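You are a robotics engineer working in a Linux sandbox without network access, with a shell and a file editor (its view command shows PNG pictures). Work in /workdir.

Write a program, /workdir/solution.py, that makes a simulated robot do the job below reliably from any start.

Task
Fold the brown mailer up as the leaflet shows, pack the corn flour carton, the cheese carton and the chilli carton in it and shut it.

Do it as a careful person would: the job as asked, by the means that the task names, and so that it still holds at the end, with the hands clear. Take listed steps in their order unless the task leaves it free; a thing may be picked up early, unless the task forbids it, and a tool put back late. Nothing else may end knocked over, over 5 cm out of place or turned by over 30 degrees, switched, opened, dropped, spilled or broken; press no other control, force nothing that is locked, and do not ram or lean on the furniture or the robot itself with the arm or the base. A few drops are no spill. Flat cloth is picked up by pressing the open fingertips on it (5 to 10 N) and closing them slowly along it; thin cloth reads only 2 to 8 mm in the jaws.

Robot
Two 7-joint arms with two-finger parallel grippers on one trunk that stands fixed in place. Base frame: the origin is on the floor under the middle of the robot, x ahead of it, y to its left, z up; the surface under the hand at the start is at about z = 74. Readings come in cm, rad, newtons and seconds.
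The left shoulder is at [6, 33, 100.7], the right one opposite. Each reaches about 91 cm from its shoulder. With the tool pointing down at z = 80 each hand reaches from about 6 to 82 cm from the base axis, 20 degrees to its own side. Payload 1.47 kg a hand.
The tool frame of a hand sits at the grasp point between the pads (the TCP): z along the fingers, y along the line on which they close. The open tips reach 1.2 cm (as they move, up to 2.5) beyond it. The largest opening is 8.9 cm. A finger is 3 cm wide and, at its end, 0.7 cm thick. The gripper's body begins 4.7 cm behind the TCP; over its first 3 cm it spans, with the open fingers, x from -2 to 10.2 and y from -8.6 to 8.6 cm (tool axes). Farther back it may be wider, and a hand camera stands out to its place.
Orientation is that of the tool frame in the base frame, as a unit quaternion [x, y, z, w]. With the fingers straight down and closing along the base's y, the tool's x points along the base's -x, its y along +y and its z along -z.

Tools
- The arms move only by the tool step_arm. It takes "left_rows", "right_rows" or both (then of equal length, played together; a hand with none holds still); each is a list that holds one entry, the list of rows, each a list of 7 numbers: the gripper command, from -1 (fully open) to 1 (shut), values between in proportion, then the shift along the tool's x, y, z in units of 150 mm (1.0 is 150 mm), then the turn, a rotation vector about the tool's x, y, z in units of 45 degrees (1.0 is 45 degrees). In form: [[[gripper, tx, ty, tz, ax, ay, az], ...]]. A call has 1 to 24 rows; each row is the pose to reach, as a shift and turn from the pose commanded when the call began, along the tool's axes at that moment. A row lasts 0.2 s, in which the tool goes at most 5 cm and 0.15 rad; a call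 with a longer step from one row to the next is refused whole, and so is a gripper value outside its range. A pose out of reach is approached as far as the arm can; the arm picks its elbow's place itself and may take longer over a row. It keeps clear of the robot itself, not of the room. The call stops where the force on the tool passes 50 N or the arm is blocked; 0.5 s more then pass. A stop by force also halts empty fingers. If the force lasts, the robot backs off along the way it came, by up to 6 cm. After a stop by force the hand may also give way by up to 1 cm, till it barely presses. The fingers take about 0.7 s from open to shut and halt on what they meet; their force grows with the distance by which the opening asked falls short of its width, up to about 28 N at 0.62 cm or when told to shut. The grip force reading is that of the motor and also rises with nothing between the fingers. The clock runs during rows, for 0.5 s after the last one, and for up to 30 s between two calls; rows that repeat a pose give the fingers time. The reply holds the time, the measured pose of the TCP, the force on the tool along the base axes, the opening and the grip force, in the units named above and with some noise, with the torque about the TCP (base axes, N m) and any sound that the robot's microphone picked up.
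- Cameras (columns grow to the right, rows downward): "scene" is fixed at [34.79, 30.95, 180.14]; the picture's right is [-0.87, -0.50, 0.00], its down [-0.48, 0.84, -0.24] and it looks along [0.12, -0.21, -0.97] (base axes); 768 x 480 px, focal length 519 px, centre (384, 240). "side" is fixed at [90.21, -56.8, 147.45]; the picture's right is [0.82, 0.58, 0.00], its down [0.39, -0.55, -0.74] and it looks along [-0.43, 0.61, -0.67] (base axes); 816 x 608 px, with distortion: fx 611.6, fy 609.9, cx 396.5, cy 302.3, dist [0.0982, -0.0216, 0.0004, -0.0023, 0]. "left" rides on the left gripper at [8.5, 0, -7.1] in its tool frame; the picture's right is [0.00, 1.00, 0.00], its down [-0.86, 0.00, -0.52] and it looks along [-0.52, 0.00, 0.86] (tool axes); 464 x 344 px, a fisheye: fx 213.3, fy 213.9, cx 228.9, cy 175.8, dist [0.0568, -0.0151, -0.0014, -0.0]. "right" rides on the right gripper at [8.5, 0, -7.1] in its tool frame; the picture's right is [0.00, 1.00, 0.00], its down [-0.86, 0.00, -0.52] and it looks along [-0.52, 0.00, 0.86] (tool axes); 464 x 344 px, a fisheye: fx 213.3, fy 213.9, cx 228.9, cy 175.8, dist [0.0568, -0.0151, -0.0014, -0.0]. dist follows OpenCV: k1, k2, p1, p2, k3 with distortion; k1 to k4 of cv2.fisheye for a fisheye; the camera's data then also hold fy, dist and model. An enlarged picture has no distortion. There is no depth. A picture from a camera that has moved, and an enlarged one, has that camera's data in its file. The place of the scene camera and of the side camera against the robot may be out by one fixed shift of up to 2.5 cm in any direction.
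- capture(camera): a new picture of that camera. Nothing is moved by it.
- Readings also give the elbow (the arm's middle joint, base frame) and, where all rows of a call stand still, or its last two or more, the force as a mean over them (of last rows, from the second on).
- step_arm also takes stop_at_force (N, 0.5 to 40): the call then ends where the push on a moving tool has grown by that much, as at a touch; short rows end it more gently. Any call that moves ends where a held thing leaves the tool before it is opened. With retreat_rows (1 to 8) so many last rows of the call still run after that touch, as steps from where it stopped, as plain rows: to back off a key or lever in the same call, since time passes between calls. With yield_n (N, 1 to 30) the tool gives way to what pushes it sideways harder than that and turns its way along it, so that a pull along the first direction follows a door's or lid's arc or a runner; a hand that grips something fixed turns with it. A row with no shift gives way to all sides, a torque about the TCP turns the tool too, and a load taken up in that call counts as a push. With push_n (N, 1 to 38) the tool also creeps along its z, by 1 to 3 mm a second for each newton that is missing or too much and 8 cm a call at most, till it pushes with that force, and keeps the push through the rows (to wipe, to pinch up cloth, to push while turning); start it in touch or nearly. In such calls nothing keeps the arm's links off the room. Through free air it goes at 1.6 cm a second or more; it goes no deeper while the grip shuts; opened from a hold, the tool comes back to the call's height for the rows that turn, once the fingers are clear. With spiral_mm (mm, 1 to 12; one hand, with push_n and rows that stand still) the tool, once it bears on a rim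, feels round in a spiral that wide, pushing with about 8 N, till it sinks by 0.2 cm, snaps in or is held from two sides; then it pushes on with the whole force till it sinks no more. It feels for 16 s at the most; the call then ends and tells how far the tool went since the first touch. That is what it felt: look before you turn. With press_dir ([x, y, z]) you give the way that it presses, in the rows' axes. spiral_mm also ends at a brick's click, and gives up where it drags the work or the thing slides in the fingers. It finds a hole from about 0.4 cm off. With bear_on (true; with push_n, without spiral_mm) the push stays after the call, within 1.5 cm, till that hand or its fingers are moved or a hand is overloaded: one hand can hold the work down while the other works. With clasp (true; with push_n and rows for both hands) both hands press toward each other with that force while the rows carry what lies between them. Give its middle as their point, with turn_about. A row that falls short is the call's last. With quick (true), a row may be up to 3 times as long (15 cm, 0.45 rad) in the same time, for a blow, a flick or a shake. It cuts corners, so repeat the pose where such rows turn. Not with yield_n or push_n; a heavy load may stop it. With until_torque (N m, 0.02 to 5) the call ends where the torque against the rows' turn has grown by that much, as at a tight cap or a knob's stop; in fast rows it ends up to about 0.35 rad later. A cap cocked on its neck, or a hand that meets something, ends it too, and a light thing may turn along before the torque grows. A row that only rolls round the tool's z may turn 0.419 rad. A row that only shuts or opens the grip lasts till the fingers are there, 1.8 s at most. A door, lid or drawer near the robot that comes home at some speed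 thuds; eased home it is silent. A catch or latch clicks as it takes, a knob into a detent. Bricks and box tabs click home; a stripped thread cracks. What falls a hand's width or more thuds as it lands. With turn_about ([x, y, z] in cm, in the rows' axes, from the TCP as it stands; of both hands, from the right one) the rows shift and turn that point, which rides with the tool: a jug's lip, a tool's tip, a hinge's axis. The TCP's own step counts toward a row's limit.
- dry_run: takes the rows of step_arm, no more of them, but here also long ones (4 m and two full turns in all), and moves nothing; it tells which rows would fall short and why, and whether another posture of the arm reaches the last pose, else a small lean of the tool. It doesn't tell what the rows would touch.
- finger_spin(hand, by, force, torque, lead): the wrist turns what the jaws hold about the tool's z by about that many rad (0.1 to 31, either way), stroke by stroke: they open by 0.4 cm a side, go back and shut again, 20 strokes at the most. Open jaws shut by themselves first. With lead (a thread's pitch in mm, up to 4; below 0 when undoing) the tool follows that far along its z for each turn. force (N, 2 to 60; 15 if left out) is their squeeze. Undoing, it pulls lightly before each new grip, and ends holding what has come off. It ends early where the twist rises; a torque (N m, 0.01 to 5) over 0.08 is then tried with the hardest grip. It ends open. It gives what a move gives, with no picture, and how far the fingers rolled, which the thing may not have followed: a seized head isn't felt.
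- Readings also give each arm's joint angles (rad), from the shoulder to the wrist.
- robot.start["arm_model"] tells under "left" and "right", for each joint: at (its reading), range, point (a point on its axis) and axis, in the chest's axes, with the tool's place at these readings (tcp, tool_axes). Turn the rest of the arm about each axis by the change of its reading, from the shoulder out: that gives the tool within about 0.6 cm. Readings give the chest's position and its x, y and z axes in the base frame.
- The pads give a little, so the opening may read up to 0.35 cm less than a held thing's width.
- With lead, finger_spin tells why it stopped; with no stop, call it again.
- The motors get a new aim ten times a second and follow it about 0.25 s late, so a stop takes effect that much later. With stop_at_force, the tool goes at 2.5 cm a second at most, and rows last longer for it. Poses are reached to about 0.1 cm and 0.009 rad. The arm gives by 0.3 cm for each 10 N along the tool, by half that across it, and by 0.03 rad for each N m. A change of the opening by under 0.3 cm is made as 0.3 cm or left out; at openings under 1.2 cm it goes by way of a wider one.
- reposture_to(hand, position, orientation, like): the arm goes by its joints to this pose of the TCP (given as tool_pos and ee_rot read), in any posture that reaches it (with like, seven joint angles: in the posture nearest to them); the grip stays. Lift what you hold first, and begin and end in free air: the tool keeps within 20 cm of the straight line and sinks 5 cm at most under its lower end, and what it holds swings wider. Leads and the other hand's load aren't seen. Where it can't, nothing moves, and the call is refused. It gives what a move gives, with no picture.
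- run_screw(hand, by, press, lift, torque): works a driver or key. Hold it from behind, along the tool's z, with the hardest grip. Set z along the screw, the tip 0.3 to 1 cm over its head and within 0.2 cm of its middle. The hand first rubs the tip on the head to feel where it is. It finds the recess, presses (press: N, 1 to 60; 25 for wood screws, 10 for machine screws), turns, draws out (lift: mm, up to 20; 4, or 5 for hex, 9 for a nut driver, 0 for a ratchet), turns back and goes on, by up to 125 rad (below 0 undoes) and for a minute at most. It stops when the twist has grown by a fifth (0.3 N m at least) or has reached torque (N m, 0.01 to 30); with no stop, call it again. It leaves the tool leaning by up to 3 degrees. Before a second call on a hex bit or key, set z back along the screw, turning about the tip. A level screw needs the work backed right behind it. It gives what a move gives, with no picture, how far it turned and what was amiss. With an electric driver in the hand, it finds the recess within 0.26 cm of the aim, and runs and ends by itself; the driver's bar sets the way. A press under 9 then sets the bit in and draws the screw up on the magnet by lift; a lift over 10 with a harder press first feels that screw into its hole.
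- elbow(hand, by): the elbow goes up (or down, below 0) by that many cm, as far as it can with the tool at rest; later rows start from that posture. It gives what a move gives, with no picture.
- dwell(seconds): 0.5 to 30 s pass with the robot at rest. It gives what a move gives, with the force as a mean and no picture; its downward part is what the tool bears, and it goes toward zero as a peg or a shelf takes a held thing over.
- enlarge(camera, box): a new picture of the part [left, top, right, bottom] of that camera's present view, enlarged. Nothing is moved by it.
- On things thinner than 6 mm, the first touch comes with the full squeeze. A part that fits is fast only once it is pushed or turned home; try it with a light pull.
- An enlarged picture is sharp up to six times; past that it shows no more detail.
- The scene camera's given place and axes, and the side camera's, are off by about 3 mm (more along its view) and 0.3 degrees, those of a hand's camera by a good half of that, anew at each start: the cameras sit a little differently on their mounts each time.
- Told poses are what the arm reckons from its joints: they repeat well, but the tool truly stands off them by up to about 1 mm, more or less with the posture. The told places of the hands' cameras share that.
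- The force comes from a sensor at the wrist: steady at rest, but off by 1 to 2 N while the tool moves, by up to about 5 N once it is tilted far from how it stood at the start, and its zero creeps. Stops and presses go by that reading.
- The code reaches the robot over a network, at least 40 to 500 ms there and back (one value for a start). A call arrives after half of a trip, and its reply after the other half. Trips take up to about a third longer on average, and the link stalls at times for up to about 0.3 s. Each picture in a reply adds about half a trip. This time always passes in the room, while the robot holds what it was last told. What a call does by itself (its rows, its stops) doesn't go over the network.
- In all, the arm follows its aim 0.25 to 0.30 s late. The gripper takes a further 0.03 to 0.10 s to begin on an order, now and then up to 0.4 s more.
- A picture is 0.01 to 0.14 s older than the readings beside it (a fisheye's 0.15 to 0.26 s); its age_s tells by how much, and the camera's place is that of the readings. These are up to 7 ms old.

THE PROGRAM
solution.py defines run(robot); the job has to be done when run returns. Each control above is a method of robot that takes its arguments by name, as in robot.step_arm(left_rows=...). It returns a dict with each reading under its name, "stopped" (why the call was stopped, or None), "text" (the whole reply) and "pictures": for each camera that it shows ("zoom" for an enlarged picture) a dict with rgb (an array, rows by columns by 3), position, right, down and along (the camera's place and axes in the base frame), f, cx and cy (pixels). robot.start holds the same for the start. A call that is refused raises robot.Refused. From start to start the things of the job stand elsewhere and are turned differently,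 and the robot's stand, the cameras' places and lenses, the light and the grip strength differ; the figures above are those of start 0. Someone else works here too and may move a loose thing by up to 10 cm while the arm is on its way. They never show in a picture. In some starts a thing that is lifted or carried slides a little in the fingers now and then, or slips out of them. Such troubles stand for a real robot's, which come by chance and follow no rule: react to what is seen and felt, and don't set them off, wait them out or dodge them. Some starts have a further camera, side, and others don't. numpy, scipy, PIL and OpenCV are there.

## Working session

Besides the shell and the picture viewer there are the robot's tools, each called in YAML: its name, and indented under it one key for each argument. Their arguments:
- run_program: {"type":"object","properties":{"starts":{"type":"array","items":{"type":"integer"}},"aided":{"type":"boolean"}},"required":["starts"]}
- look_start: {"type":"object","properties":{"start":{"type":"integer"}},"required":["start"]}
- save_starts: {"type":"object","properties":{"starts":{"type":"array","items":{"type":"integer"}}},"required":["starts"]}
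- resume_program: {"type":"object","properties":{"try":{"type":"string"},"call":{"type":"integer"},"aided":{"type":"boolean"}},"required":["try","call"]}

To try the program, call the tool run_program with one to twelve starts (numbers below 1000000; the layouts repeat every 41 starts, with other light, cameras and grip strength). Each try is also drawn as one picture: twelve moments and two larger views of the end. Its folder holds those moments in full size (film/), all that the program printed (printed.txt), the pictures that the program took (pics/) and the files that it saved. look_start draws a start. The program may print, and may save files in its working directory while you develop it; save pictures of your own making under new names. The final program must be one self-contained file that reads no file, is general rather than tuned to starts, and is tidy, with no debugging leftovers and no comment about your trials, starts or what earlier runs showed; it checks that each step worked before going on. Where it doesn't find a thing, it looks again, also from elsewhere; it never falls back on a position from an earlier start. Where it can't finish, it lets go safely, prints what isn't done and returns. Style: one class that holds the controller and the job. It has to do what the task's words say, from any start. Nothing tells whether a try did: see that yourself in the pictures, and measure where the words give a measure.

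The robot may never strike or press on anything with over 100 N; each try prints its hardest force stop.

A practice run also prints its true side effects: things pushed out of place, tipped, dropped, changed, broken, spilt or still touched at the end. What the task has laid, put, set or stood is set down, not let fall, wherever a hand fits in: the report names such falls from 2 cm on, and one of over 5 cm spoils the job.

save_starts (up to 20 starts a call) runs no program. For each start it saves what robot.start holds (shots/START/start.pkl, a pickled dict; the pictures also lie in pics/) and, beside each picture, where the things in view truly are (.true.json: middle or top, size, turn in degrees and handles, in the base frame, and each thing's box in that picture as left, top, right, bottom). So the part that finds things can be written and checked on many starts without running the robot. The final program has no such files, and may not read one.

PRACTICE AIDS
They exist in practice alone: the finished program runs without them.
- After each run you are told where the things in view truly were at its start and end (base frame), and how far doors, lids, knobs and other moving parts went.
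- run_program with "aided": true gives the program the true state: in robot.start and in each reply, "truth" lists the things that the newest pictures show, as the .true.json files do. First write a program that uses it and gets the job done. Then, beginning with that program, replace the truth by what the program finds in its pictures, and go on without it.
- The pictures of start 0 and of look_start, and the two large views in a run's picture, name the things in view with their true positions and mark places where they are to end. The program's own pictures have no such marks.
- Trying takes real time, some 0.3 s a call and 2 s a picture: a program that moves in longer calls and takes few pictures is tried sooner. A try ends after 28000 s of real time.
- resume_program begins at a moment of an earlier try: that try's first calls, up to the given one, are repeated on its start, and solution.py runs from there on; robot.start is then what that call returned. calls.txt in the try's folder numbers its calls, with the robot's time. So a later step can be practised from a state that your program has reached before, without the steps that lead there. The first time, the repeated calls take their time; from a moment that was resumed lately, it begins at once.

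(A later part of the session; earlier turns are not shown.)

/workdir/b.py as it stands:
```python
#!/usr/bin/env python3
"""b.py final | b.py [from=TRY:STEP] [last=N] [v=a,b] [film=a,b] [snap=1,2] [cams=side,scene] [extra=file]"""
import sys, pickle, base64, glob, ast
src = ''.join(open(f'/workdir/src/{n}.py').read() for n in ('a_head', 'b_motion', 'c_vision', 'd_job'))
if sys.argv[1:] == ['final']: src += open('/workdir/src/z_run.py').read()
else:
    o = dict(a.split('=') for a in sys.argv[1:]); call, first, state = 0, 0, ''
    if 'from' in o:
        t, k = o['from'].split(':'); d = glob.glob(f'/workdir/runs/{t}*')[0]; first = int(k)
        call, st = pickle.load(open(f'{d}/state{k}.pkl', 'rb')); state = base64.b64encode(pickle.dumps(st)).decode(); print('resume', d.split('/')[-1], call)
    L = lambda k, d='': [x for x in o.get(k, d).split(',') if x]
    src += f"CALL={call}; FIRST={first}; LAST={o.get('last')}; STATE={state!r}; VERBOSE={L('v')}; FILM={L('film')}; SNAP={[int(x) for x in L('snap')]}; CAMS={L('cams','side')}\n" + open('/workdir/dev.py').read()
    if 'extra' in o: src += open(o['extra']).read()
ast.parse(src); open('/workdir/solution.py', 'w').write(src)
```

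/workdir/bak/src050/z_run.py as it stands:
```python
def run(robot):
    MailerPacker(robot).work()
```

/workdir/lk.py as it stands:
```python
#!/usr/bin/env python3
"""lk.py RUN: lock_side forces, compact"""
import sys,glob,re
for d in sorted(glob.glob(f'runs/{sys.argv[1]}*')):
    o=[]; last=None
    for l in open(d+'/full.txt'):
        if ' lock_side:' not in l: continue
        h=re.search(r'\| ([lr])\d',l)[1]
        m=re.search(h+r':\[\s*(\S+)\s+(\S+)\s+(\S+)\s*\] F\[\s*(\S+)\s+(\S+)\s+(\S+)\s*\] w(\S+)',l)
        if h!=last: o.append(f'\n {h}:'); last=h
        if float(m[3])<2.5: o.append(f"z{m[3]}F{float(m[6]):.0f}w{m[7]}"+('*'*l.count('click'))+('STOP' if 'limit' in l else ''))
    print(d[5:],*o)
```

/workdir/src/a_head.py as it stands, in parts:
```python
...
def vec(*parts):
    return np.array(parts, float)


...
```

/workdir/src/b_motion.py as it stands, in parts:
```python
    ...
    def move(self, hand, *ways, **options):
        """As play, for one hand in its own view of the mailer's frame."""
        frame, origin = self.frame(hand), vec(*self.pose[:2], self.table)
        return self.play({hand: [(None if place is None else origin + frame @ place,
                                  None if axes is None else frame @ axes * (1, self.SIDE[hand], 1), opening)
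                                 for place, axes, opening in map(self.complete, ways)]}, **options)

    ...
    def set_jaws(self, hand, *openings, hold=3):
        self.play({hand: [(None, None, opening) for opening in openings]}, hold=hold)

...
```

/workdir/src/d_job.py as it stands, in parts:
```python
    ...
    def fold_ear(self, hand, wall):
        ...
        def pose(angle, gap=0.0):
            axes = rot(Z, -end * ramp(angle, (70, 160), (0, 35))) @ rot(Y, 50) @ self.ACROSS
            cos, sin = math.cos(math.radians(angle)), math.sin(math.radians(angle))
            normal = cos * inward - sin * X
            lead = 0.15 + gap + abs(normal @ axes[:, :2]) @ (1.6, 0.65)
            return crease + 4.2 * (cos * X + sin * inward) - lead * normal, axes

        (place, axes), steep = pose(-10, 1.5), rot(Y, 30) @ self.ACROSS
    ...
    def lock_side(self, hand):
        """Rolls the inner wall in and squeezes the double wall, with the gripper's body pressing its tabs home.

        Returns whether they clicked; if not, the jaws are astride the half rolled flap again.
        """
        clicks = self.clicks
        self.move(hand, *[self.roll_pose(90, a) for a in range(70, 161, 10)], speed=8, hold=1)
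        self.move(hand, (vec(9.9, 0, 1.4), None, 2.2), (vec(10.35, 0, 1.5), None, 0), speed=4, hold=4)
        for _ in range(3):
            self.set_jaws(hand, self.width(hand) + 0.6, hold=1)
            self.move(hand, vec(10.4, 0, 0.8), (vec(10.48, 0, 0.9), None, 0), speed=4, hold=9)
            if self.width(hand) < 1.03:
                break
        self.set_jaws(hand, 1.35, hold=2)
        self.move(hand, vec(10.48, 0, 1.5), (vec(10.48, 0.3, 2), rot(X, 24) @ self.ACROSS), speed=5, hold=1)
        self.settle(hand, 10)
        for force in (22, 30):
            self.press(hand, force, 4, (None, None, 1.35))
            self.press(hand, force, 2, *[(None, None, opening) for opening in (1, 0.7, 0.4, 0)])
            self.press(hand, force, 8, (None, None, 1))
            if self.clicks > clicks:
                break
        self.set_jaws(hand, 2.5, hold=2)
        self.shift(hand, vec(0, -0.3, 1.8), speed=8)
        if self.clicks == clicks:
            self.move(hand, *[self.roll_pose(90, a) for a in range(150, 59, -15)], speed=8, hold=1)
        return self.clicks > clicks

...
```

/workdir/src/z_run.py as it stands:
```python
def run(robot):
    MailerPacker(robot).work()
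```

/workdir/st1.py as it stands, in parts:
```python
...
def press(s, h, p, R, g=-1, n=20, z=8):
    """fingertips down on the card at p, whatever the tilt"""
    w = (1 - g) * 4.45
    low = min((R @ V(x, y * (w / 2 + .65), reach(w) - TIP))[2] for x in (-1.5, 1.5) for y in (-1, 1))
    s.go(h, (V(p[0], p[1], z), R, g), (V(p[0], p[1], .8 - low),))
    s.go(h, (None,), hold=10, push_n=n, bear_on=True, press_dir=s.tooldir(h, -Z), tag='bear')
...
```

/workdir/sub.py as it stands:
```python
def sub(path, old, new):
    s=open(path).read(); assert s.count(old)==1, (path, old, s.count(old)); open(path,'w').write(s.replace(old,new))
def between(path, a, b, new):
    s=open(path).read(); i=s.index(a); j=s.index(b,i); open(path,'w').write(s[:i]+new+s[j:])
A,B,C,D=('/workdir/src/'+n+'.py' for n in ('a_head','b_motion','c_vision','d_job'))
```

```bash
cd /workdir && ./sm.py 065_start9; grep -n "fold_ear" runs/065_start9/full.txt | cut -c1-260 | tail -22; ./lk.py 065
```

```text
== 065_start9
<0@0> 
edge 25.0 [ 46. -2.4 -69.5] {'corn flour': array([ 31.8, 27.6, -72.5]), 'cheese': array([ 36.8, -41.8, -50.5]), 'chilli': array([ 60.1, -37. , 18.1])}
<1@3> 
carton chilli True [ 58.8 -36.7 19. ] ([59.8, -36.6, 74.9], -162.0)
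<2@25> HL <3@40> p6.5 p4.1 p-0.4 <4@65> BW85 L8 BW36 FW28 <5@85> <6@105> FW71 BW70 <7@120> FW56 RFE86 BW52 FW75 RBE80 LFE89 
#145 fold_ear:849 l:[14.4 11. 0.5] F[-0. -1.1 2.6] w0.0 ['in row 13 (left hand): the force on the tool passed its limit at 50 N (the readings are from after the']
FAILED RuntimeError('stopped in row 13 (left hand): the force on the tool passed its limit at 50 N (the readings are from after the stop); the commanded pose is now the measured one')
[fail #147] M45.7,-3.2,-87 BW=57 FW=75 RBE=80 RFE=86
#149 let_go:1166 l:[20.5 11. 5.7] F[-0.9 -0.5 0. ] w0.99 ['ELBOW 63']
93:   #121 fold_ear:849 l:[20.5  0.5  0. ] F[ 0.4 -3.6 22.8] w8.96 r:[ 14.1 -11.1   1.2] F[ 0.4  0.1 -0.3] w0.0  | r67[ 1.4 -1.3 -2.   2.7 -1.   0.6 -2.8]
94:   #122 fold_ear:850 l:[20.5  0.5  0. ] F[-1.4 -2.2 22.5] w8.96 r:[ 6.4 -5.9  3.4] F[1.  0.7 0.1] w0.0  | r61[ 2.  -1.6 -1.7  2.1 -0.8  1.2 -3. ]
95:   #123 fold_ear:851 l:[20.5  0.5  0. ] F[-1.4 -2.4 23.6] w8.96 r:[17.  -4.2  9.1] F[ 0.7  0.7 -0.8] w0.0  | r65[ 1.6 -1.3 -1.5  2.5 -0.9  1.  -2.4]
96:   #124 fold_ears:866 l:[20.5  0.5  0. ] F[-1.3 -2.4 22.4] w8.96 r:[26. -3. 22.] F[ 0.5  0.2 -0.5] w0.0  | r59[ 1.5 -0.9 -1.1  2.2 -0.8  1.5 -2.4]
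98:   #127 fold_ear:849 l:[20.5  0.6  0. ] F[-1.5 -2.  22.3] w8.96 r:[14.1 11.   1.5] F[ 0.6  0.3 -0.3] w0.0  | r63[ 2.  -1.5 -1.8  1.9 -0.7  0.8 -2.9]
99:   #128 fold_ear:850 l:[20.5  0.6  0. ] F[-1.3 -2.5 22.2] w8.96 r:[6.4 5.7 3.4] F[ 1.2 -0.6 -0.3] w0.0  | r45[ 2.5 -0.7 -2.4  2.5 -0.8 -0.5 -2. ]
100:   #129 fold_ear:851 l:[20.5  0.6  0. ] F[-1.4 -2.5 21.9] w8.96 r:[17.   3.9  9. ] F[ 0.6  0.1 -0.4] w0.0  | r63[ 1.8 -1.2 -1.6  2.2 -0.8  0.9 -2.5]
101:   #130 fold_ears:866 l:[20.5  0.6  0. ] F[-1.  -2.6 22.3] w8.96 r:[26. -3. 22.] F[ 0.4  0.3 -0.4] w0.0  | r57[ 1.5 -0.9 -1.1  2.2 -0.7  1.4 -2.5]
107:   #139 fold_ear:849 l:[ 14.1 -10.9   1.8] F[-0.8 -0.3 -0.2] w0.0  | l59[ 1.8 -1.  -2.1  2.9 -0.8  0.  -2.7]
108:   #140 fold_ear:850 l:[ 6.4 -5.4  3.3] F[-1.2  0.8  0.2] w0.0  | l57[ 2.2 -1.5 -1.8  2.2 -0.7  0.9 -2.9]
109:   #141 fold_ear:851 l:[17.  -3.7  8.8] F[-1.1 -0.3 -0.4] w0.0 r:[ 6.2 -7.3  2.9] F[-0.1 -0.9  2.9] w0.28  | l58[ 1.7 -1.  -1.5  2.6 -0.8  0.6 -2.3]
110:   #142 fold_ears:866 l:[26. -3. 22.] F[-0.6 -0.4 -0.2] w0.0  | l53[ 1.5 -0.8 -1.   2.3 -0.6  1.4 -2.2]
112:   #145 fold_ear:849 l:[14.4 11.   0.5] F[-0.  -1.1  2.6] w0.0 ['in row 13 (left hand): the force on the tool passed its limit at 50 N (the readings are from after the'] | l60[ 2.1 -1.3 -2.   2.1 -0.7  0.5 -2.8]
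065_start10 
 r: z1.5F1w2.92 z1.5F-0w1.24 z1.5F-0w1.84 z0.9F-0w1.24 z0.9F1w1.84 z0.9F-2w1.21 z0.9F0w1.8 z0.9F-1w1.21 z0.9F1w1.45 z2.F-1w1.36 z1.5F9w1.39 z1.5F12w1.39 z1.4F22w1.39 z1.4F19w0.95 z1.3F21w1.04** z1.3F0w2.45 z2.3F-0w2.45 
 l: z1.5F3w2.92 z1.5F5w1.39 z1.5F0w1.96 z0.9F0w1.16 z0.9F0w1.77 z0.9F0w1.21 z0.9F0w1.8 z0.9F0w1.21 z0.9F1w1.39 z2.F-0w1.39 z1.4F10w1.45** z1.4F9w1.45 z1.3F22w1.51 z1.3F23w1.0 z1.2F22w1.09 z1.2F21w2.48 z2.2F0w2.48
065_start11 
 r: z1.5F2w2.91 z1.5F4w1.34 z1.5F0w1.92 z0.9F4w1.28 z0.9F-0w1.89 z0.9F2w1.22 z0.9F-0w1.79 z0.9F-0w1.25 z0.9F-0w1.34 z2.F-0w1.31 z1.5F8w1.31 z1.5F10w1.31 z1.4F20w1.34 z1.4F24w1.09 z1.4F24w1.02 z1.4F28w1.41 z1.3F27w0.96** z1.2F32w1.09 z1.2F0w2.43 z2.F-0w2.43 
 l: z1.5F3w2.91 z1.5F6w1.41 z1.5F0w2.05 z0.9F0w1.31 z0.9F0w1.92 z0.9F0w1.22 z0.9F0w1.79 z0.9F0w1.25 z0.9F-0w1.31 z2.F0w1.28 z1.4F11w1.31** z1.4F11w1.31 z1.3F22w1.34 z1.2F26w0.99 z1.2F20w1.12 z1.2F0w2.53 z2.2F0w2.53
065_start8 
 r: z1.5F1w2.87 z1.5F4w1.45 z1.5F-0w2.01 z0.9F0w1.36 z0.9F0w1.96 z0.9F0w1.33 z0.9F0w1.92 z0.9F0w1.21 z0.9F0w1.39 z2.F0w1.39 z1.5F10w1.39 z1.5F10w1.39 z1.5F21w1.45 z1.4F23w0.95 z1.2F22w1.04** z1.2F0w2.48 z2.4F0w2.48 
 l: z1.5F2w2.92 z1.5F2w2.07 z1.5F0w2.69 z0.9F7w1.39 z1.4F-0w2.01 z0.9F0w1.16 z0.5F-0w1.77 z0.9F-1w1.21 z0.9F1w1.39 z2.F-1w1.36 z1.3F10w1.36** z1.3F11w1.36 z1.2F22w1.36 z1.1F14w1.0 z1.2F22w1.04 z1.2F-0w2.48 z2.1F-0w2.52
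065_start9
```

```bash
cd /workdir && cp -r src bak/src065 && python3 - <<'E'
from sub import *
sub(D, """            return crease + 4.2 * (cos * X + sin * inward) - lead * normal, axes
""", """            place = crease + 4.2 * (cos * X + sin * inward) - lead * normal
            return place + up * max(0, 1.3 - place[2]) / up[2], axes
""")
sub(D, """            self.move(hand, vec(10.4, 0, 0.8), (vec(10.48, 0, 0.9), None, 0), speed=4, hold=9)
""", """            self.move(hand, vec(10.4, 0, 0.8), *[(vec(10.48, 0, 0.9), None, opening) for opening in (1.2, 0.8, 0.4, 0)],
                      speed=4, hold=6)
""")
sub(D, """            if self.clicks > clicks:
                break
        self.set_jaws(hand, 2.5, hold=2)
""", """            if self.clicks > clicks:
                self.press(hand, 26, 6, (None, None, 1.35))
                break
        self.set_jaws(hand, 2.5, hold=2)
""")
E
./b.py snap=15 cams=scene,side v=peel
```

```text
(no output)
```

run_program:
  starts: [9,15,16,17]
  aided: true

```text
start 9: the program ran to its end; ended at 878 s after 380 calls; force stops 0; side effects: none; picture: runs/066_start9/film.png
truly, at the start (base frame, cm): brown mailer middle [46.0, -2.4, 74.1], turned -70.0 degrees; corn flour carton middle [32.0, 27.5, 75.0], turned 108.0 degrees; brown mailer inside top [46.3, -2.2, 74.3], turned -70.0 degrees; cheese carton middle [36.6, -41.3, 74.9], turned 128.0 degrees; chilli carton middle [59.8, -36.6, 74.9], turned -162.0 degrees; brown mailer left outer wall middle [41.0, 10.8, 74.1], turned to 0.0 degrees (shut 90.0, open 0.0); brown mailer left back ear middle [50.2, 13.5, 74.1], turned to 0.0 degrees (shut 90.0, open 0.0); brown mailer left wall top middle [39.8, 14.2, 74.1], turned to 0.0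 degrees (shut 90.0, open 0.0); brown mailer left inner wall middle [38.6, 17.5, 74.1], turned to 0.0 degrees (shut 90.0, open 0.0); brown mailer back wall middle [55.0, 1.0, 74.1], turned to -0.0 degrees (shut 90.0, open 0.0); brown mailer left front ear middle [32.4, 6.8, 74.1], turned to -0.0 degrees (shut 90.0, open 0.0); brown mailer right front ear middle [41.7, -18.2, 74.1], turned to -0.0 degrees (shut 90.0, open 0.0); brown mailer left lid wing middle [59.8, 15.7, 74.1], turned to 0.0 degrees (shut 90.0, open 0.0); brown mailer right inner wall middle [53.4, -22.3, 74.1], turned to 0.0 degrees (shut 90.0, open 0.0); brown mailer front wall middle [36.9, -5.7, 74.1], turned to 0.0 degrees (shut 90.0, open 0.0); brown mailer right wall top middle [52.1, -19.0, 74.1], turned to 0.0 degrees (shut 90.0, open 0.0)
truly, at the end (base frame, cm): brown mailer right wall top middle [46.4, -13.8, 80.7], turned to 87.8 degrees (shut 90.0, open 0.0); brown mailer left wall top middle [44.6, 7.2, 80.6], turned to 91.4 degrees (shut 90.0, open 0.0); brown mailer right outer wall middle [46.4, -14.1, 77.4], turned to 89.6 degrees (shut 90.0, open 0.0); brown mailer left outer wall middle [44.6, 7.5, 77.4], turned to 89.6 degrees (shut 90.0, open 0.0); brown mailer right lid wing middle [46.3, -13.0, 78.0], turned to 89.1 degrees (shut 90.0, open 0.0); brown mailer left lid wing middle [44.7, 6.4, 78.0], turned to 89.1 degrees (shut 90.0, open 0.0); brown mailer right inner wall middle [46.3, -13.4, 77.5], turned to 91.6 degrees (shut 90.0, open 0.0); brown mailer left inner wall middle [44.6, 6.8, 77.4], turned to 88.0 degrees (shut 90.0, open 0.0); brown mailer lid middle [45.5, -3.3, 80.4], turned to 91.0 degrees (shut 90.0, open 0.0); brown mailer front wall middle [39.1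, -3.8, 77.4], turned to 89.2 degrees (shut 90.0, open 0.0); brown mailer tuck flap middle [39.4, -3.8, 77.3], turned to 88.6 degrees (shut 90.0, open 0.0); brown mailer back wall middle [51.8, -2.8, 77.4], turned to 91.1 degrees (shut 90.0, open 0.0)
truly, parts that move: brown mailer left outer wall turns from 90 (shut) to 0 (open) degrees: 0 at the start, 0 to 91.1 on the way, 89.6 at the end; brown mailer left back ear turns from 90 (shut) to 0 (open) degrees: 0 at the start, -4.9 to 161.9 on the way, 89.6 at the end; brown mailer left wall top turns from 90 (shut) to 0 (open) degrees: 0 at the start, -0.2 to 99.1 on the way, 91.4 at the end; brown mailer left inner wall turns from 90 (shut) to 0 (open) degrees: 0 at the start, 0 to 107.6 on the way, 88 at the end; brown mailer back wall turns from 90 (shut) to 0 (open) degrees: -0 at the start, -0 to 137.9 on the way, 91.1 at the end; brown mailer left front ear turns from 90 (shut) to 0 (open) degrees: -0 at the start, -5 to 170.3 on the way, 89.6 at the end; brown mailer right front ear turns from 90 (shut) to 0 (open) degrees: -0 at the start, -5 to 166.1 on the way, 89.6 at the end; brown mailer left lid wing turns from 90 (shut) to 0 (open) degrees: 0 at the start, -0.5 to 167.3 on the way, 89.1 at the end

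start 15: the program ran to its end; ended at 1019 s after 416 calls; force stops 0; side effects: none; picture: runs/066_start15/film.png
truly, at the start (base frame, cm): brown mailer middle [52.4, 12.1, 74.1], turned 169.0 degrees; corn flour carton middle [39.7, 40.1, 75.0], turned -75.0 degrees; brown mailer inside top [52.4, 11.7, 74.3], turned 169.0 degrees; cheese carton middle [46.0, -26.0, 74.9], turned -68.0 degrees; chilli carton middle [57.4, -36.8, 74.9], turned 46.0 degrees; brown mailer right front ear middle [41.1, 24.0, 74.1], turned to -0.0 degrees (shut 90.0, open 0.0); brown mailer tuck flap middle [47.1, -15.7, 74.1], turned to -0.0 degrees (shut 90.0, open 0.0); brown mailer right outer wall middle [38.6, 14.8, 74.1], turned to -0.0 degrees (shut 90.0, open 0.0); brown mailer right wall top middle [35.1, 15.5, 74.1], turned to 0.0 degrees (shut 90.0, open 0.0); brown mailer right inner wall middle [31.6, 16.1, 74.1], turned to 0.0 degrees (shut 90.0, open 0.0); brown mailer lid middle [48.8, -6.7, 74.1], turned to 0.0 degrees (shut 90.0, open 0.0); brown mailer right lid wing middle [36.9, -4.5, 74.1], turned to 0.0 degrees (shut 90.0, open 0.0); brown mailer front wall middle [54.3, 21.5, 74.1], turned to 0.0 degrees (shut 90.0, open 0.0); brown mailer right back ear middle [37.5, 5.3, 74.1], turned to 0.0 degrees (shut 90.0, open 0.0); brown mailer left lid wing middle [60.7, -9.1, 74.1], turned to 0.0 degrees (shut 90.0, open 0.0); brown mailer back wall middle [50.6, 2.6, 74.1], turned to -0.0 degrees (shut 90.0, open 0.0)
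truly, at the end (base frame, cm): brown mailer left wall top middle [44.2, 7.5, 80.6], turned to 90.9 degrees (shut 90.0, open 0.0); brown mailer right wall top middle [44.3, -13.6, 80.7], turned to 90.0 degrees (shut 90.0, open 0.0); brown mailer left outer wall middle [44.2, 7.8, 77.4], turned to 89.6 degrees (shut 90.0, open 0.0); brown mailer left lid wing middle [44.2, 6.7, 78.0], turned to 89.1 degrees (shut 90.0, open 0.0); brown mailer right outer wall middle [44.3, -13.9, 77.4], turned to 89.6 degrees (shut 90.0, open 0.0); brown mailer left inner wall middle [44.2, 7.1, 77.4], turned to 88.5 degrees (shut 90.0, open 0.0); brown mailer right lid wing middle [44.3, -12.8, 78.0], turned to 89.1 degrees (shut 90.0, open 0.0); brown mailer right inner wall middle [44.3, -13.2, 77.4], turned to 89.4 degrees (shut 90.0, open 0.0); brown mailer lid middle [44.3, -3.0, 80.4], turned to 90.9 degrees (shut 90.0, open 0.0); brown mailer front wall middle [37.8, -3.1, 77.4], turned to 89.2 degrees (shut 90.0, open 0.0); brown mailer tuck flap middle [38.1, -3.1, 77.3], turned to 88.7 degrees (shut 90.0, open 0.0); brown mailer back wall middle [50.6, -3.0, 77.4], turned to 91.2 degrees (shut 90.0, open 0.0)
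truly, parts that move: brown mailer right front ear turns from 90 (shut) to 0 (open) degrees: -0 at the start, -4.8 to 168.9 on the way, 89.6 at the end; brown mailer tuck flap turns from 90 (shut) to 0 (open) degrees: -0 at the start, -1.5 to 122 on the way, 88.7 at the end; brown mailer right outer wall turns from 90 (shut) to 0 (open) degrees: -0 at the start, -0 to 96.7 on the way, 89.6 at the end; brown mailer right wall top turns from 90 (shut) to 0 (open) degrees: 0 at the start, 0 to 98.6 on the way, 90 at the end; brown mailer right inner wall turns from 90 (shut) to 0 (open) degrees: 0 at the start, -0.1 to 111.1 on the way, 89.4 at the end; brown mailer lid turns from 90 (shut) to 0 (open) degrees: 0 at the start, -17.6 to 91 on the way, 90.9 at the end; brown mailer right lid wing turns from 90 (shut) to 0 (open) degrees: 0 at the start, -0.5 to 166.6 on the way, 89.1 at the end; brown mailer front wall turns from 90 (shut) to 0 (open) degrees: 0 at the start, 0 to 136.3 on the way, 89.2 at the end

start 16: the program ran to its end; ended at 815 s after 337 calls; force stops 0; side effects: none; picture: runs/066_start16/film.png
truly, at the start (base frame, cm): brown mailer middle [43.4, 6.3, 74.1], turned -76.0 degrees; corn flour carton middle [42.2, 40.0, 75.0], turned 149.0 degrees; brown mailer inside top [43.8, 6.4, 74.3], turned -76.0 degrees; cheese carton middle [46.7, -33.1, 74.9], turned 70.0 degrees; chilli carton middle [58.7, -27.4, 74.9], turned -131.0 degrees; brown mailer right inner wall middle [48.4, -14.3, 74.1], turned to 0.0 degrees (shut 90.0, open 0.0); brown mailer right wall top middle [47.6, -10.9, 74.1], turned to 0.0 degrees (shut 90.0, open 0.0); brown mailer right front ear middle [37.3, -9.0, 74.1], turned to -0.0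 degrees (shut 90.0, open 0.0); brown mailer right outer wall middle [46.7, -7.4, 74.1], turned to 0.0 degrees (shut 90.0, open 0.0); brown mailer front wall middle [34.0, 4.0, 74.1], turned to 0.0 degrees (shut 90.0, open 0.0); brown mailer left front ear middle [30.9, 17.0, 74.1], turned to -0.0 degrees (shut 90.0, open 0.0); brown mailer left outer wall middle [40.0, 20.0, 74.1], turned to 0.0 degrees (shut 90.0, open 0.0); brown mailer right back ear middle [55.8, -4.4, 74.1], turned to 0.0 degrees (shut 90.0, open 0.0); brown mailer left wall top middle [39.1, 23.5, 74.1], turned to 0.0 degrees (shut 90.0, open 0.0); brown mailer left inner wall middle [38.3, 26.9, 74.1], turned to 0.0 degrees (shut 90.0, open 0.0); brown mailer left back ear middle [49.4, 21.5, 74.1], turned to 0.0 degrees (shut 90.0, open 0.0)
truly, at the end (base frame, cm): brown mailer middle [46.0, -3.5, 74.1], turned -89.0 degrees; corn flour carton middle [42.2, 40.0, 75.0], turned 149.0 degrees; brown mailer inside top [46.4, -3.5, 74.3], turned -89.0 degrees; cheese carton middle [46.8, -39.0, 74.9], turned 160.0 degrees; chilli carton middle [60.8, -39.0, 74.9], turned -20.0 degrees; brown mailer right wall top middle [46.1, -14.0, 80.7], turned to 88.4 degrees (shut 90.0, open 0.0); brown mailer left lid wing middle [52.9, 8.7, 87.0], turned to -0.9 degrees (shut 90.0, open 0.0); brown mailer right lid wing middle [53.0, -15.6, 87.0], turned to 1.2 degrees (shut 90.0, open 0.0); brown mailer left wall top middle [45.9, 7.0, 80.8], turned to 69.6 degrees (shut 90.0, open 0.0); brown mailer right inner wall middle [46.1, -13.7, 77.5], turned to 91.0 degrees (shut 90.0, open 0.0); brown mailer right outer wall middle [46.1, -14.4, 77.4], turned to 89.6 degrees (shut 90.0, open 0.0); brown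 mailer right back ear middle [49.7, -14.0, 77.4], turned to 89.6 degrees (shut 90.0, open 0.0); brown mailer left outer wall middle [45.9, 7.3, 77.4], turned to 89.8 degrees (shut 90.0, open 0.0); brown mailer left inner wall middle [45.9, 6.6, 77.7], turned to 108.1 degrees (shut 90.0, open 0.0); brown mailer left back ear middle [49.5, 7.0, 77.4], turned to 89.6 degrees (shut 90.0, open 0.0); brown mailer left front ear middle [42.4, 7.0, 77.2], turned to 89.6 degrees (shut 90.0, open 0.0)
truly, parts that move: brown mailer right inner wall turns from 90 (shut) to 0 (open) degrees: 0 at the start, -0.1 to 109.4 on the way, 91 at the end; brown mailer right wall top turns from 90 (shut) to 0 (open) degrees: 0 at the start, 0 to 98.6 on the way, 88.4 at the end; brown mailer right front ear turns from 90 (shut) to 0 (open) degrees: -0 at the start, -7.7 to 163 on the way, 89.6 at the end; brown mailer right outer wall turns from 90 (shut) to 0 (open) degrees: 0 at the start, 0 to 95.2 on the way, 89.6 at the end; brown mailer front wall turns from 90 (shut) to 0 (open) degrees: 0 at the start, 0 to 137.9 on the way, 90.6 at the end; brown mailer left front ear turns from 90 (shut) to 0 (open) degrees: -0 at the start, -7.7 to 172 on the way, 89.6 at the end; brown mailer left outer wall turns from 90 (shut) to 0 (open) degrees: 0 at the start, 0 to 91 on the way, 89.8 at the end; brown mailer right back ear turns from 90 (shut) to 0 (open) degrees: 0 at the start, -4.5 to 156.5 on the way, 89.6 at the end

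start 17: the program ran to its end; ended at 800 s after 368 calls; force stops 0; side effects: none; picture: runs/066_start17/film.png
truly, at the start (base frame, cm): brown mailer middle [44.8, 0.6, 74.1], turned -114.0 degrees; corn flour carton middle [62.3, 35.2, 75.0], turned 110.0 degrees; brown mailer inside top [45.1, 0.4, 74.3], turned -114.0 degrees; cheese carton middle [46.9, -28.7, 74.9], turned 103.0 degrees; chilli carton middle [62.9, -30.5, 74.9], turned -167.0 degrees; brown mailer left front ear middle [41.4, 16.7, 74.1], turned to -0.0 degrees (shut 90.0, open 0.0); brown mailer left outer wall middle [50.4, 13.5, 74.1], turned to 0.0 degrees (shut 90.0, open 0.0); brown mailer left wall top middle [51.9, 16.8, 74.1], turned to 0.0 degrees (shut 90.0, open 0.0); brown mailer left inner wall middle [53.3, 20.0, 74.1], turned to 0.0 degrees (shut 90.0, open 0.0); brown mailer front wall middle [36.0, 4.5, 74.1], turned to 0.0 degrees (shut 90.0, open 0.0); brown mailer left back ear middle [58.9, 9.0, 74.1], turned to 0.0 degrees (shut 90.0, open 0.0); brown mailer right inner wall middle [36.2, -18.8, 74.1], turned to 0.0 degrees (shut 90.0, open 0.0); brown mailer right wall top middle [37.7, -15.6, 74.1], turned to 0.0 degrees (shut 90.0, open 0.0); brown mailer right outer wall middle [39.1, -12.3, 74.1], turned to 0.0 degrees (shut 90.0, open 0.0); brown mailer right back ear middle [48.1, -15.5, 74.1], turned to 0.0 degrees (shut 90.0, open 0.0); brown mailer back wall middle [53.6, -3.3, 74.1], turned to -0.0 degrees (shut 90.0, open 0.0)
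truly, at the end (base frame, cm): brown mailer middle [44.4, -3.3, 74.1], turned -91.0 degrees; brown mailer right wall top middle [44.1, -13.8, 80.7], turned to 89.6 degrees (shut 90.0, open 0.0); brown mailer left wall top middle [44.6, 7.3, 80.7], turned to 90.4 degrees (shut 90.0, open 0.0); brown mailer right outer wall middle [44.1, -14.1, 77.4], turned to 89.6 degrees (shut 90.0, open 0.0); brown mailer left outer wall middle [44.6, 7.6, 77.4], turned to 89.6 degrees (shut 90.0, open 0.0); brown mailer right lid wing middle [44.2, -13.0, 78.0], turned to 89.1 degrees (shut 90.0, open 0.0); brown mailer left lid wing middle [44.6, 6.5, 78.0], turned to 89.4 degrees (shut 90.0, open 0.0); brown mailer right inner wall middle [44.2, -13.4, 77.5], turned to 89.8 degrees (shut 90.0, open 0.0); brown mailer left inner wall middle [44.6, 6.9, 77.4], turned to 89.0 degrees (shut 90.0, open 0.0); brown mailer lid middle [44.4, -3.3, 80.4], turned to 90.9 degrees (shut 90.0, open 0.0); brown mailer front wall middle [37.9, -3.1, 77.4], turned to 89.2 degrees (shut 90.0, open 0.0); brown mailer tuck flap middle [38.2, -3.1, 77.3], turned to 88.7 degrees (shut 90.0, open 0.0); brown mailer back wall middle [50.7, -3.4, 77.4], turned to 91.2 degrees (shut 90.0, open 0.0)
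truly, parts that move: brown mailer left front ear turns from 90 (shut) to 0 (open) degrees: -0 at the start, -0 to 172 on the way, 89.6 at the end; brown mailer left outer wall turns from 90 (shut) to 0 (open) degrees: 0 at the start, -0.2 to 90.7 on the way, 89.6 at the end; brown mailer left wall top turns from 90 (shut) to 0 (open) degrees: 0 at the start, -0.1 to 99.3 on the way, 90.4 at the end; brown mailer left inner wall turns from 90 (shut) to 0 (open) degrees: 0 at the start, 0 to 108.2 on the way, 89 at the end; brown mailer front wall turns from 90 (shut) to 0 (open) degrees: 0 at the start, 0 to 131.6 on the way, 89.2 at the end; brown mailer left back ear turns from 90 (shut) to 0 (open) degrees: 0 at the start, -4.3 to 157.7 on the way, 89.6 at the end; brown mailer right inner wall turns from 90 (shut) to 0 (open) degrees: 0 at the start, -0.1 to 109.1 on the way, 89.8 at the end; brown mailer right wall top turns from 90 (shut) to 0 (open) degrees: 0 at the start, 0 to 99.2 on the way, 89.6 at the end
```

```bash
cd /workdir; ./sm.py 066; ./lk.py 066
```

```text
== 066_start15
<0@0> 
edge 29.75 [ 52.3 11.9 168.9] {'corn flour': array([ 39.7, 39.8, -75.5]), 'cheese': array([ 45.8, -26. , -67.8]), 'chilli': array([ 57.2, -37. , 47.1])}
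<1@3> <2@25> HL HL HL HL <3@67> 
UNTWIST right [-0.1 -0.4 0.2 2.4 0.1 1.2 -3.1] [ 1.1 -0.8 -0.7 2.2 -0.4 1.6 -2.6]
p6.5 p3.5 p-0.2 <4@91> BW87 L7 BW37 FW28 <5@109> <6@115> FW72 BW71 <7@129> FW56 RFE88 BW56 FW74 RBE81 LFE90 LBE86 <8@159> BW66 LOW43 ROW43 <9@186> HL HL click#239 BW88 FW91 LOW36 <10@250> RIW88 ROW90 RWT91 HL click#274 LIW88 RBE90 <11@284> LOW90 LWT91 corn -2.7 true(-2.8,-0.3,z75.3,0) corn -6.0 true(-6.1,-0.3,z75.3,0) <12@316> chee 2.9 true(3.0,0.4,z75.2,1) chee 6.3 true(6.3,0.5,z75.2,5) <13@348> chil 0.4 true(0.5,0.4,z75.2,0) <14@372> RLW89 <15@401> LLW89 
[end #416] M44.2,-3.0,-90 BW=91 FW=89 LBE=90 LFE=90 LIW=88 LLW=89 LOW=90 LWT=91 L=91 RFE=90 RIW=89 RLW=89 ROW=90 RWT=90 TF=89
DONE #416 t=1016 real=1500
== 066_start16
<0@0> 
edge 25.0 [ 43.5 6.2 -76.2] {'corn flour': array([ 42.2, 40.2, -31.3]), 'cheese': array([ 46.9, -33.3, 249.4]), 'chilli': array([ 58.9, -27.8, 53.8])}
<1@3> <2@25> HL <3@40> p6.7 p5. p-0.1 <4@67> BW85 L8 BW35 FW28 <5@86> <6@105> FW72 BW70 <7@119> FW59 RFE85 BW51 FW75 RBE81 LFE90 LBE85 <8@149> BW66 LOW43 ROW42 <9@177> HL HL HL click#228 BW87 FW91 LOW33 <10@238> RBE90 RIW89 ROW90 RWT90 HL 
FAILED RuntimeError('the left side wall did not lock')
[fail #333] M46.0,-3.5,-89 LBE=90 LFE=90 LIW=108 LOW=90 LWT=70 RBE=90 RFE=90 RIW=91 ROW=90 RWT=90
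#335 let_go:1169 l:[14.2 0. 13. ] F[ 0.6 0.2 -0.9] w6.97 ['ELBOW 63']
== 066_start17
<0@0> 
edge 29.5 [ 44.5 0.6 -113.7] {'corn flour': array([ 62.1, 35.2, -71.7]), 'cheese': array([ 46.5, -28.8, -74.1]), 'chilli': array([ 62.5, -30.7, 9.6])}
<1@3> 
carton cheese True [ 46.5 -27.1 -76.9] ([46.9, -28.7, 74.9], 103.0)
carton cheese True [ 47.4 -39. -20.4] ([49.0, -39.6, 74.9], 160.0)
<2@25> HL <3@40> p7.5 p4.4 p0.1 <4@64> BW85 L8 BW35 FW28 <5@83> <6@89> FW68 BW69 <7@103> FW55 RFE86 BW52 FW75 RBE81 
#122 fold_ear:850 l:[ 14.1 -10.9 1.8] F[ 0.3 -0. 0.1] w0.0 ['ELBOW 62']
LFE90 LBE81 <8@133> BW65 LOW42 ROW42 <9@160> HL click#181 BW87 FW89 LOW34 <10@195> RIW88 ROW90 RWT91 HL click#215 LIW89 RBE90 <11@229> LBE90 LOW90 LWT90 corn -2.6 true(-2.8,0.4,z75.3,-1) corn -6.2 true(-6.4,0.7,z75.3,-7) <12@260> 
carton cheese True [ 47.4 -39. -18.5] ([49.0, -39.6, 74.9], 160.0)
chee 2.7 true(2.8,1.5,z75.2,0) chee 6.0 true(6.2,1.5,z75.2,14) chee 6.1 true(6.3,1.5,z75.2,15) <13@300> chil 0.3 true(0.3,-0.0,z75.2,0) <14@324> RLW87 <15@353> LLW89 TF63 
[end #368] M44.4,-3.3,-91 BW=91 FW=89 LFE=90 LIW=89 LLW=89 LOW=90 LWT=90 L=91 RBE=90 RFE=90 RIW=90 RLW=89 ROW=90 RWT=90 TF=89
DONE #368 t=799 real=1258
== 066_start9
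<0@0> 
edge 25.0 [ 46. -2.4 -69.5] {'corn flour': array([ 31.8, 27.6, -72.5]), 'cheese': array([ 36.8, -41.8, -50.5]), 'chilli': array([ 60.1, -37. , 18.1])}
<1@3> 
carton chilli True [ 59. -36.7 19.2] ([59.8, -36.6, 74.9], -162.0)
<2@25> HL <3@40> p7. p4.4 p-0.2 <4@65> BW84 L6 BW35 FW28 <5@85> <6@105> FW71 BW70 <7@120> FW56 RFE86 BW52 FW75 RBE80 LFE89 LBE83 <8@150> BW66 LOW43 ROW42 <9@178> click#198 BW89 FW91 LOW34 <10@212> RIW90 ROW90 RWT89 HL click#232 LIW88 RBE90 <11@246> LOW90 LWT91 corn -2.4 true(-2.7,-0.2,z75.3,-1) 
loc#274 err -0.1,0.2,-1 sh0.77 L~1 | M45.7,-3.3,-86 FW=91 LWT=91 RBE=90 RFE=90 RIW=92 ROW=90 RWT=88
corn -6.2 true(-6.3,-0.3,z75.3,-1) <12@278> LBE90 
loc#298 err -0.2,-0.2,1 sh0.76 L~0 | M45.7,-3.5,-87 FW=91 LBE=90 LFE=90 LIW=88 LOW=90 LWT=91 RWT=88
chee 2.7 true(2.8,0.4,z75.2,1) 
loc#306 err -0.2,-0.2,1 sh0.74 L~0 | M45.7,-3.5,-87 FW=91 LBE=90 LFE=90 LIW=88 LOW=90 LWT=91 RWT=88
chee 6.6 true(6.7,0.5,z75.2,5) <13@310> 
loc#330 err -0.2,-0.3,1 sh0.76 L~1 | M45.7,-3.4,-87 BW=90 FW=91 LBE=90 LFE=90 LIW=88 LOW=90 LWT=91 RWT=88
chil 0.2 true(0.4,0.6,z75.2,0) <14@334> RLW88 <15@366> LLW89 
[end #380] M45.5,-3.3,-85 BW=91 FW=89 LBE=90 LFE=90 LIW=88 LLW=89 LOW=90 LWT=91 L=91 RBE=90 RFE=90 RIW=92 RLW=89 ROW=90 RWT=88 TF=89
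DONE #380 t=877 real=1334
066_start15 
 r: z1.5F4w2.91 z1.5F6w1.76 z1.5F0w2.37 z0.9F0w1.41 z0.9F0w1.95 z0.9F-0w1.36 z0.9F0w1.95 z0.9F0w1.36 z0.9F-0w1.41 z2.F-0w1.36 z1.5F12w1.36 z1.5F11w1.36 z1.4F22w1.41 z1.4F23w1.28 z1.4F22w1.28 z1.4F30w1.36 z1.4F21w1.25 z1.4F28w1.2 z1.4F1w2.43 z2.4F0w2.43 z1.5F-0w2.85 z1.5F-0w1.25 z1.5F-0w1.79 z0.9F2w1.41 z0.9F-0w2.03 z0.9F-0w1.2 z0.9F0w1.79 z0.9F-0w1.25 z0.9F-0w1.52 z2.F1w1.47 z1.5F11w1.52 z1.5F11w1.47 z1.5F20w1.47 z1.4F28w0.91 z1.4F24w1.09 z1.4F30w1.41 z1.3F28w0.96** z1.2F30w1.12 z1.2F26w1.44 z1.2F0w2.43 z2.1F0w2.43 
 l: z1.5F2w2.85 z1.5F4w1.95 z1.5F0w2.56 z0.9F3w1.36 z0.9F0w1.92 z0.9F0w1.36 z0.9F0w1.95 z0.9F0w1.31 z0.9F0w1.36 z2.F0w1.36 z1.5F9w1.31 z1.5F9w1.31 z1.5F21w1.36 z1.4F26w0.96 z1.2F23w1.12** z1.2F28w1.41 z1.2F0w2.53 z1.9F0w2.53
066_start16 
 r: z1.5F3w2.99 z1.5F4w2.32 z1.8F0w2.92 z0.9F14w2.28 z1.4F-0w2.92 z0.9F13w1.84 z0.9F-0w2.48 z0.9F5w1.52 z0.6F0w1.47 z2.F-0w1.45 z1.5F10w1.45 z1.5F10w1.45 z1.5F22w1.4 z1.4F24w1.13 z1.4F22w1.15 z1.4F30w1.47 z1.4F30w1.13 z1.4F30w1.15 z1.4F0w2.53 z2.2F-0w2.53 z1.5F-0w2.92 z1.5F-0w1.29 z1.5F-0w1.96 z0.9F6w1.47 z1.2F-0w2.05 z0.9F0w1.47 z0.9F-0w2.05 z0.9F0w1.45 z0.9F-1w1.45 z1.7F0w1.47 z1.5F10w1.47 z1.5F19w1.45 z1.4F20w0.99 z1.3F22w1.13** z1.2F26w1.47 z1.2F-0w2.53 z2.2F-0w2.53 
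 l: z1.5F0w2.92 z1.5F0w2.39 z1.5F-0w3.04 z0.9F7w2.16 z1.3F-0w2.76 z0.9F10w1.73 z0.9F-0w2.32 z0.9F4w1.45 z0.9F0w1.4 z2.F1w1.45 z1.6F9w1.4 z1.6F9w1.4 z1.5F20w1.4 z1.5F22w1.13 z1.4F21w1.08 z1.4F29w1.4 z1.4F32w1.08 z1.4F31w1.13 z1.4F0w2.48 z1.9F0w2.48 z1.5F2w2.71 z1.5F-0w1.4 z1.5F-0w2.0 z0.9F2w1.36 z0.9F-0w1.96 z0.9F-0w1.36 z0.9F-0w1.96 z0.9F-0w1.36 z0.9F-0w1.4 z2.F1w1.29 z1.6F10w1.29 z1.6F10w1.29 z1.5F23w1.29 z1.5F23w1.29 z1.5F22w1.29 z1.4F31w1.4 z1.4F31w1.24 z1.4F28w1.24 z1.4F1w2.48 z2.F-0w2.48 z1.5F2w2.97 z1.5F-0w1.4 z1.5F-0w2.0 z0.9F4w1.4 z0.9F-0w2.0 z0.9F0w1.4 z0.9F-0w2.0 z0.9F-0w1.36 z0.9F-0w1.4 z2.F-0w1.36 z1.5F10w1.36 z1.5F10w1.36 z1.5F22w1.45 z1.5F22w1.13 z1.5F24w1.15 z1.5F28w1.2 z1.4F29w1.13 z1.4F29w1.2 z1.4F0w2.53 z2.F0w2.53 z1.5F1w2.76 z1.5F-0w1.4 z1.5F-1w2.05 z0.9F2w1.45 z0.9F-0w2.05 z0.9F-0w1.36 z0.9F-0w1.96 z0.9F-0w1.36 z0.9F1w1.4 z2.F-0w1.36 z1.5F11w1.4 z1.5F11w1.4 z1.5F22w1.45 z1.5F21w1.13 z1.5F21w1.15 z1.5F29w1.2 z1.4F29w1.13 z1.4F30w1.2 z1.4F0w2.53 z2.F-0w2.53
066_start17 
 r: z1.5F2w2.92 z1.5F6w1.32 z1.5F-1w1.92 z0.9F1w1.28 z0.9F-1w1.88 z0.9F-2w1.2 z0.9F-1w1.8 z0.9F-2w1.28 z0.9F0w1.4 z2.F-2w1.4 z1.4F10w1.44** z1.3F9w1.44 z1.3F21w1.44 z1.2F12w0.96 z1.3F21w1.04 z1.2F26w1.4 z1.2F-1w2.44 z2.F-1w2.44 
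 l: z1.5F1w2.92 z1.5F12w1.4 z1.5F0w1.96 z0.9F1w1.4 z0.9F1w2.0 z0.9F1w1.24 z0.9F1w1.84 z0.9F0w1.2 z0.9F-0w1.32 z2.F1w1.28 z1.4F10w1.32** z1.4F11w1.32 z1.3F22w1.32 z1.3F25w1.0 z1.3F22w1.04 z1.2F26w1.36 z1.2F0w2.44 z2.F0w2.44
066_start9 
 r: z1.5F2w2.88 z1.5F5w1.36 z1.5F-0w1.95 z0.9F3w1.33 z1.2F-1w1.92 z0.9F-1w1.24 z0.9F-1w1.83 z0.5F-1w1.24 z0.5F-1w1.36 z2.F-1w1.33 z1.4F10w1.36** z1.4F9w1.36 z1.3F21w1.4 z1.3F21w0.96 z1.2F22w1.15 z1.2F27w1.49 z1.2F-0w2.45 z2.1F-0w2.45 
 l: z1.5F0w2.94 z1.5F3w1.4 z1.5F0w1.95 z0.9F0w1.27 z0.9F0w1.83 z0.9F0w1.21 z0.9F0w1.77 z0.9F-0w1.21 z0.9F0w1.4 z2.F0w1.4 z1.4F10w1.4** z1.4F10w1.4 z1.3F22w1.49 z1.2F15w1.05 z1.2F21w1.12 z1.2F26w1.43 z1.2F0w2.51 z1.9F0w2.51
```

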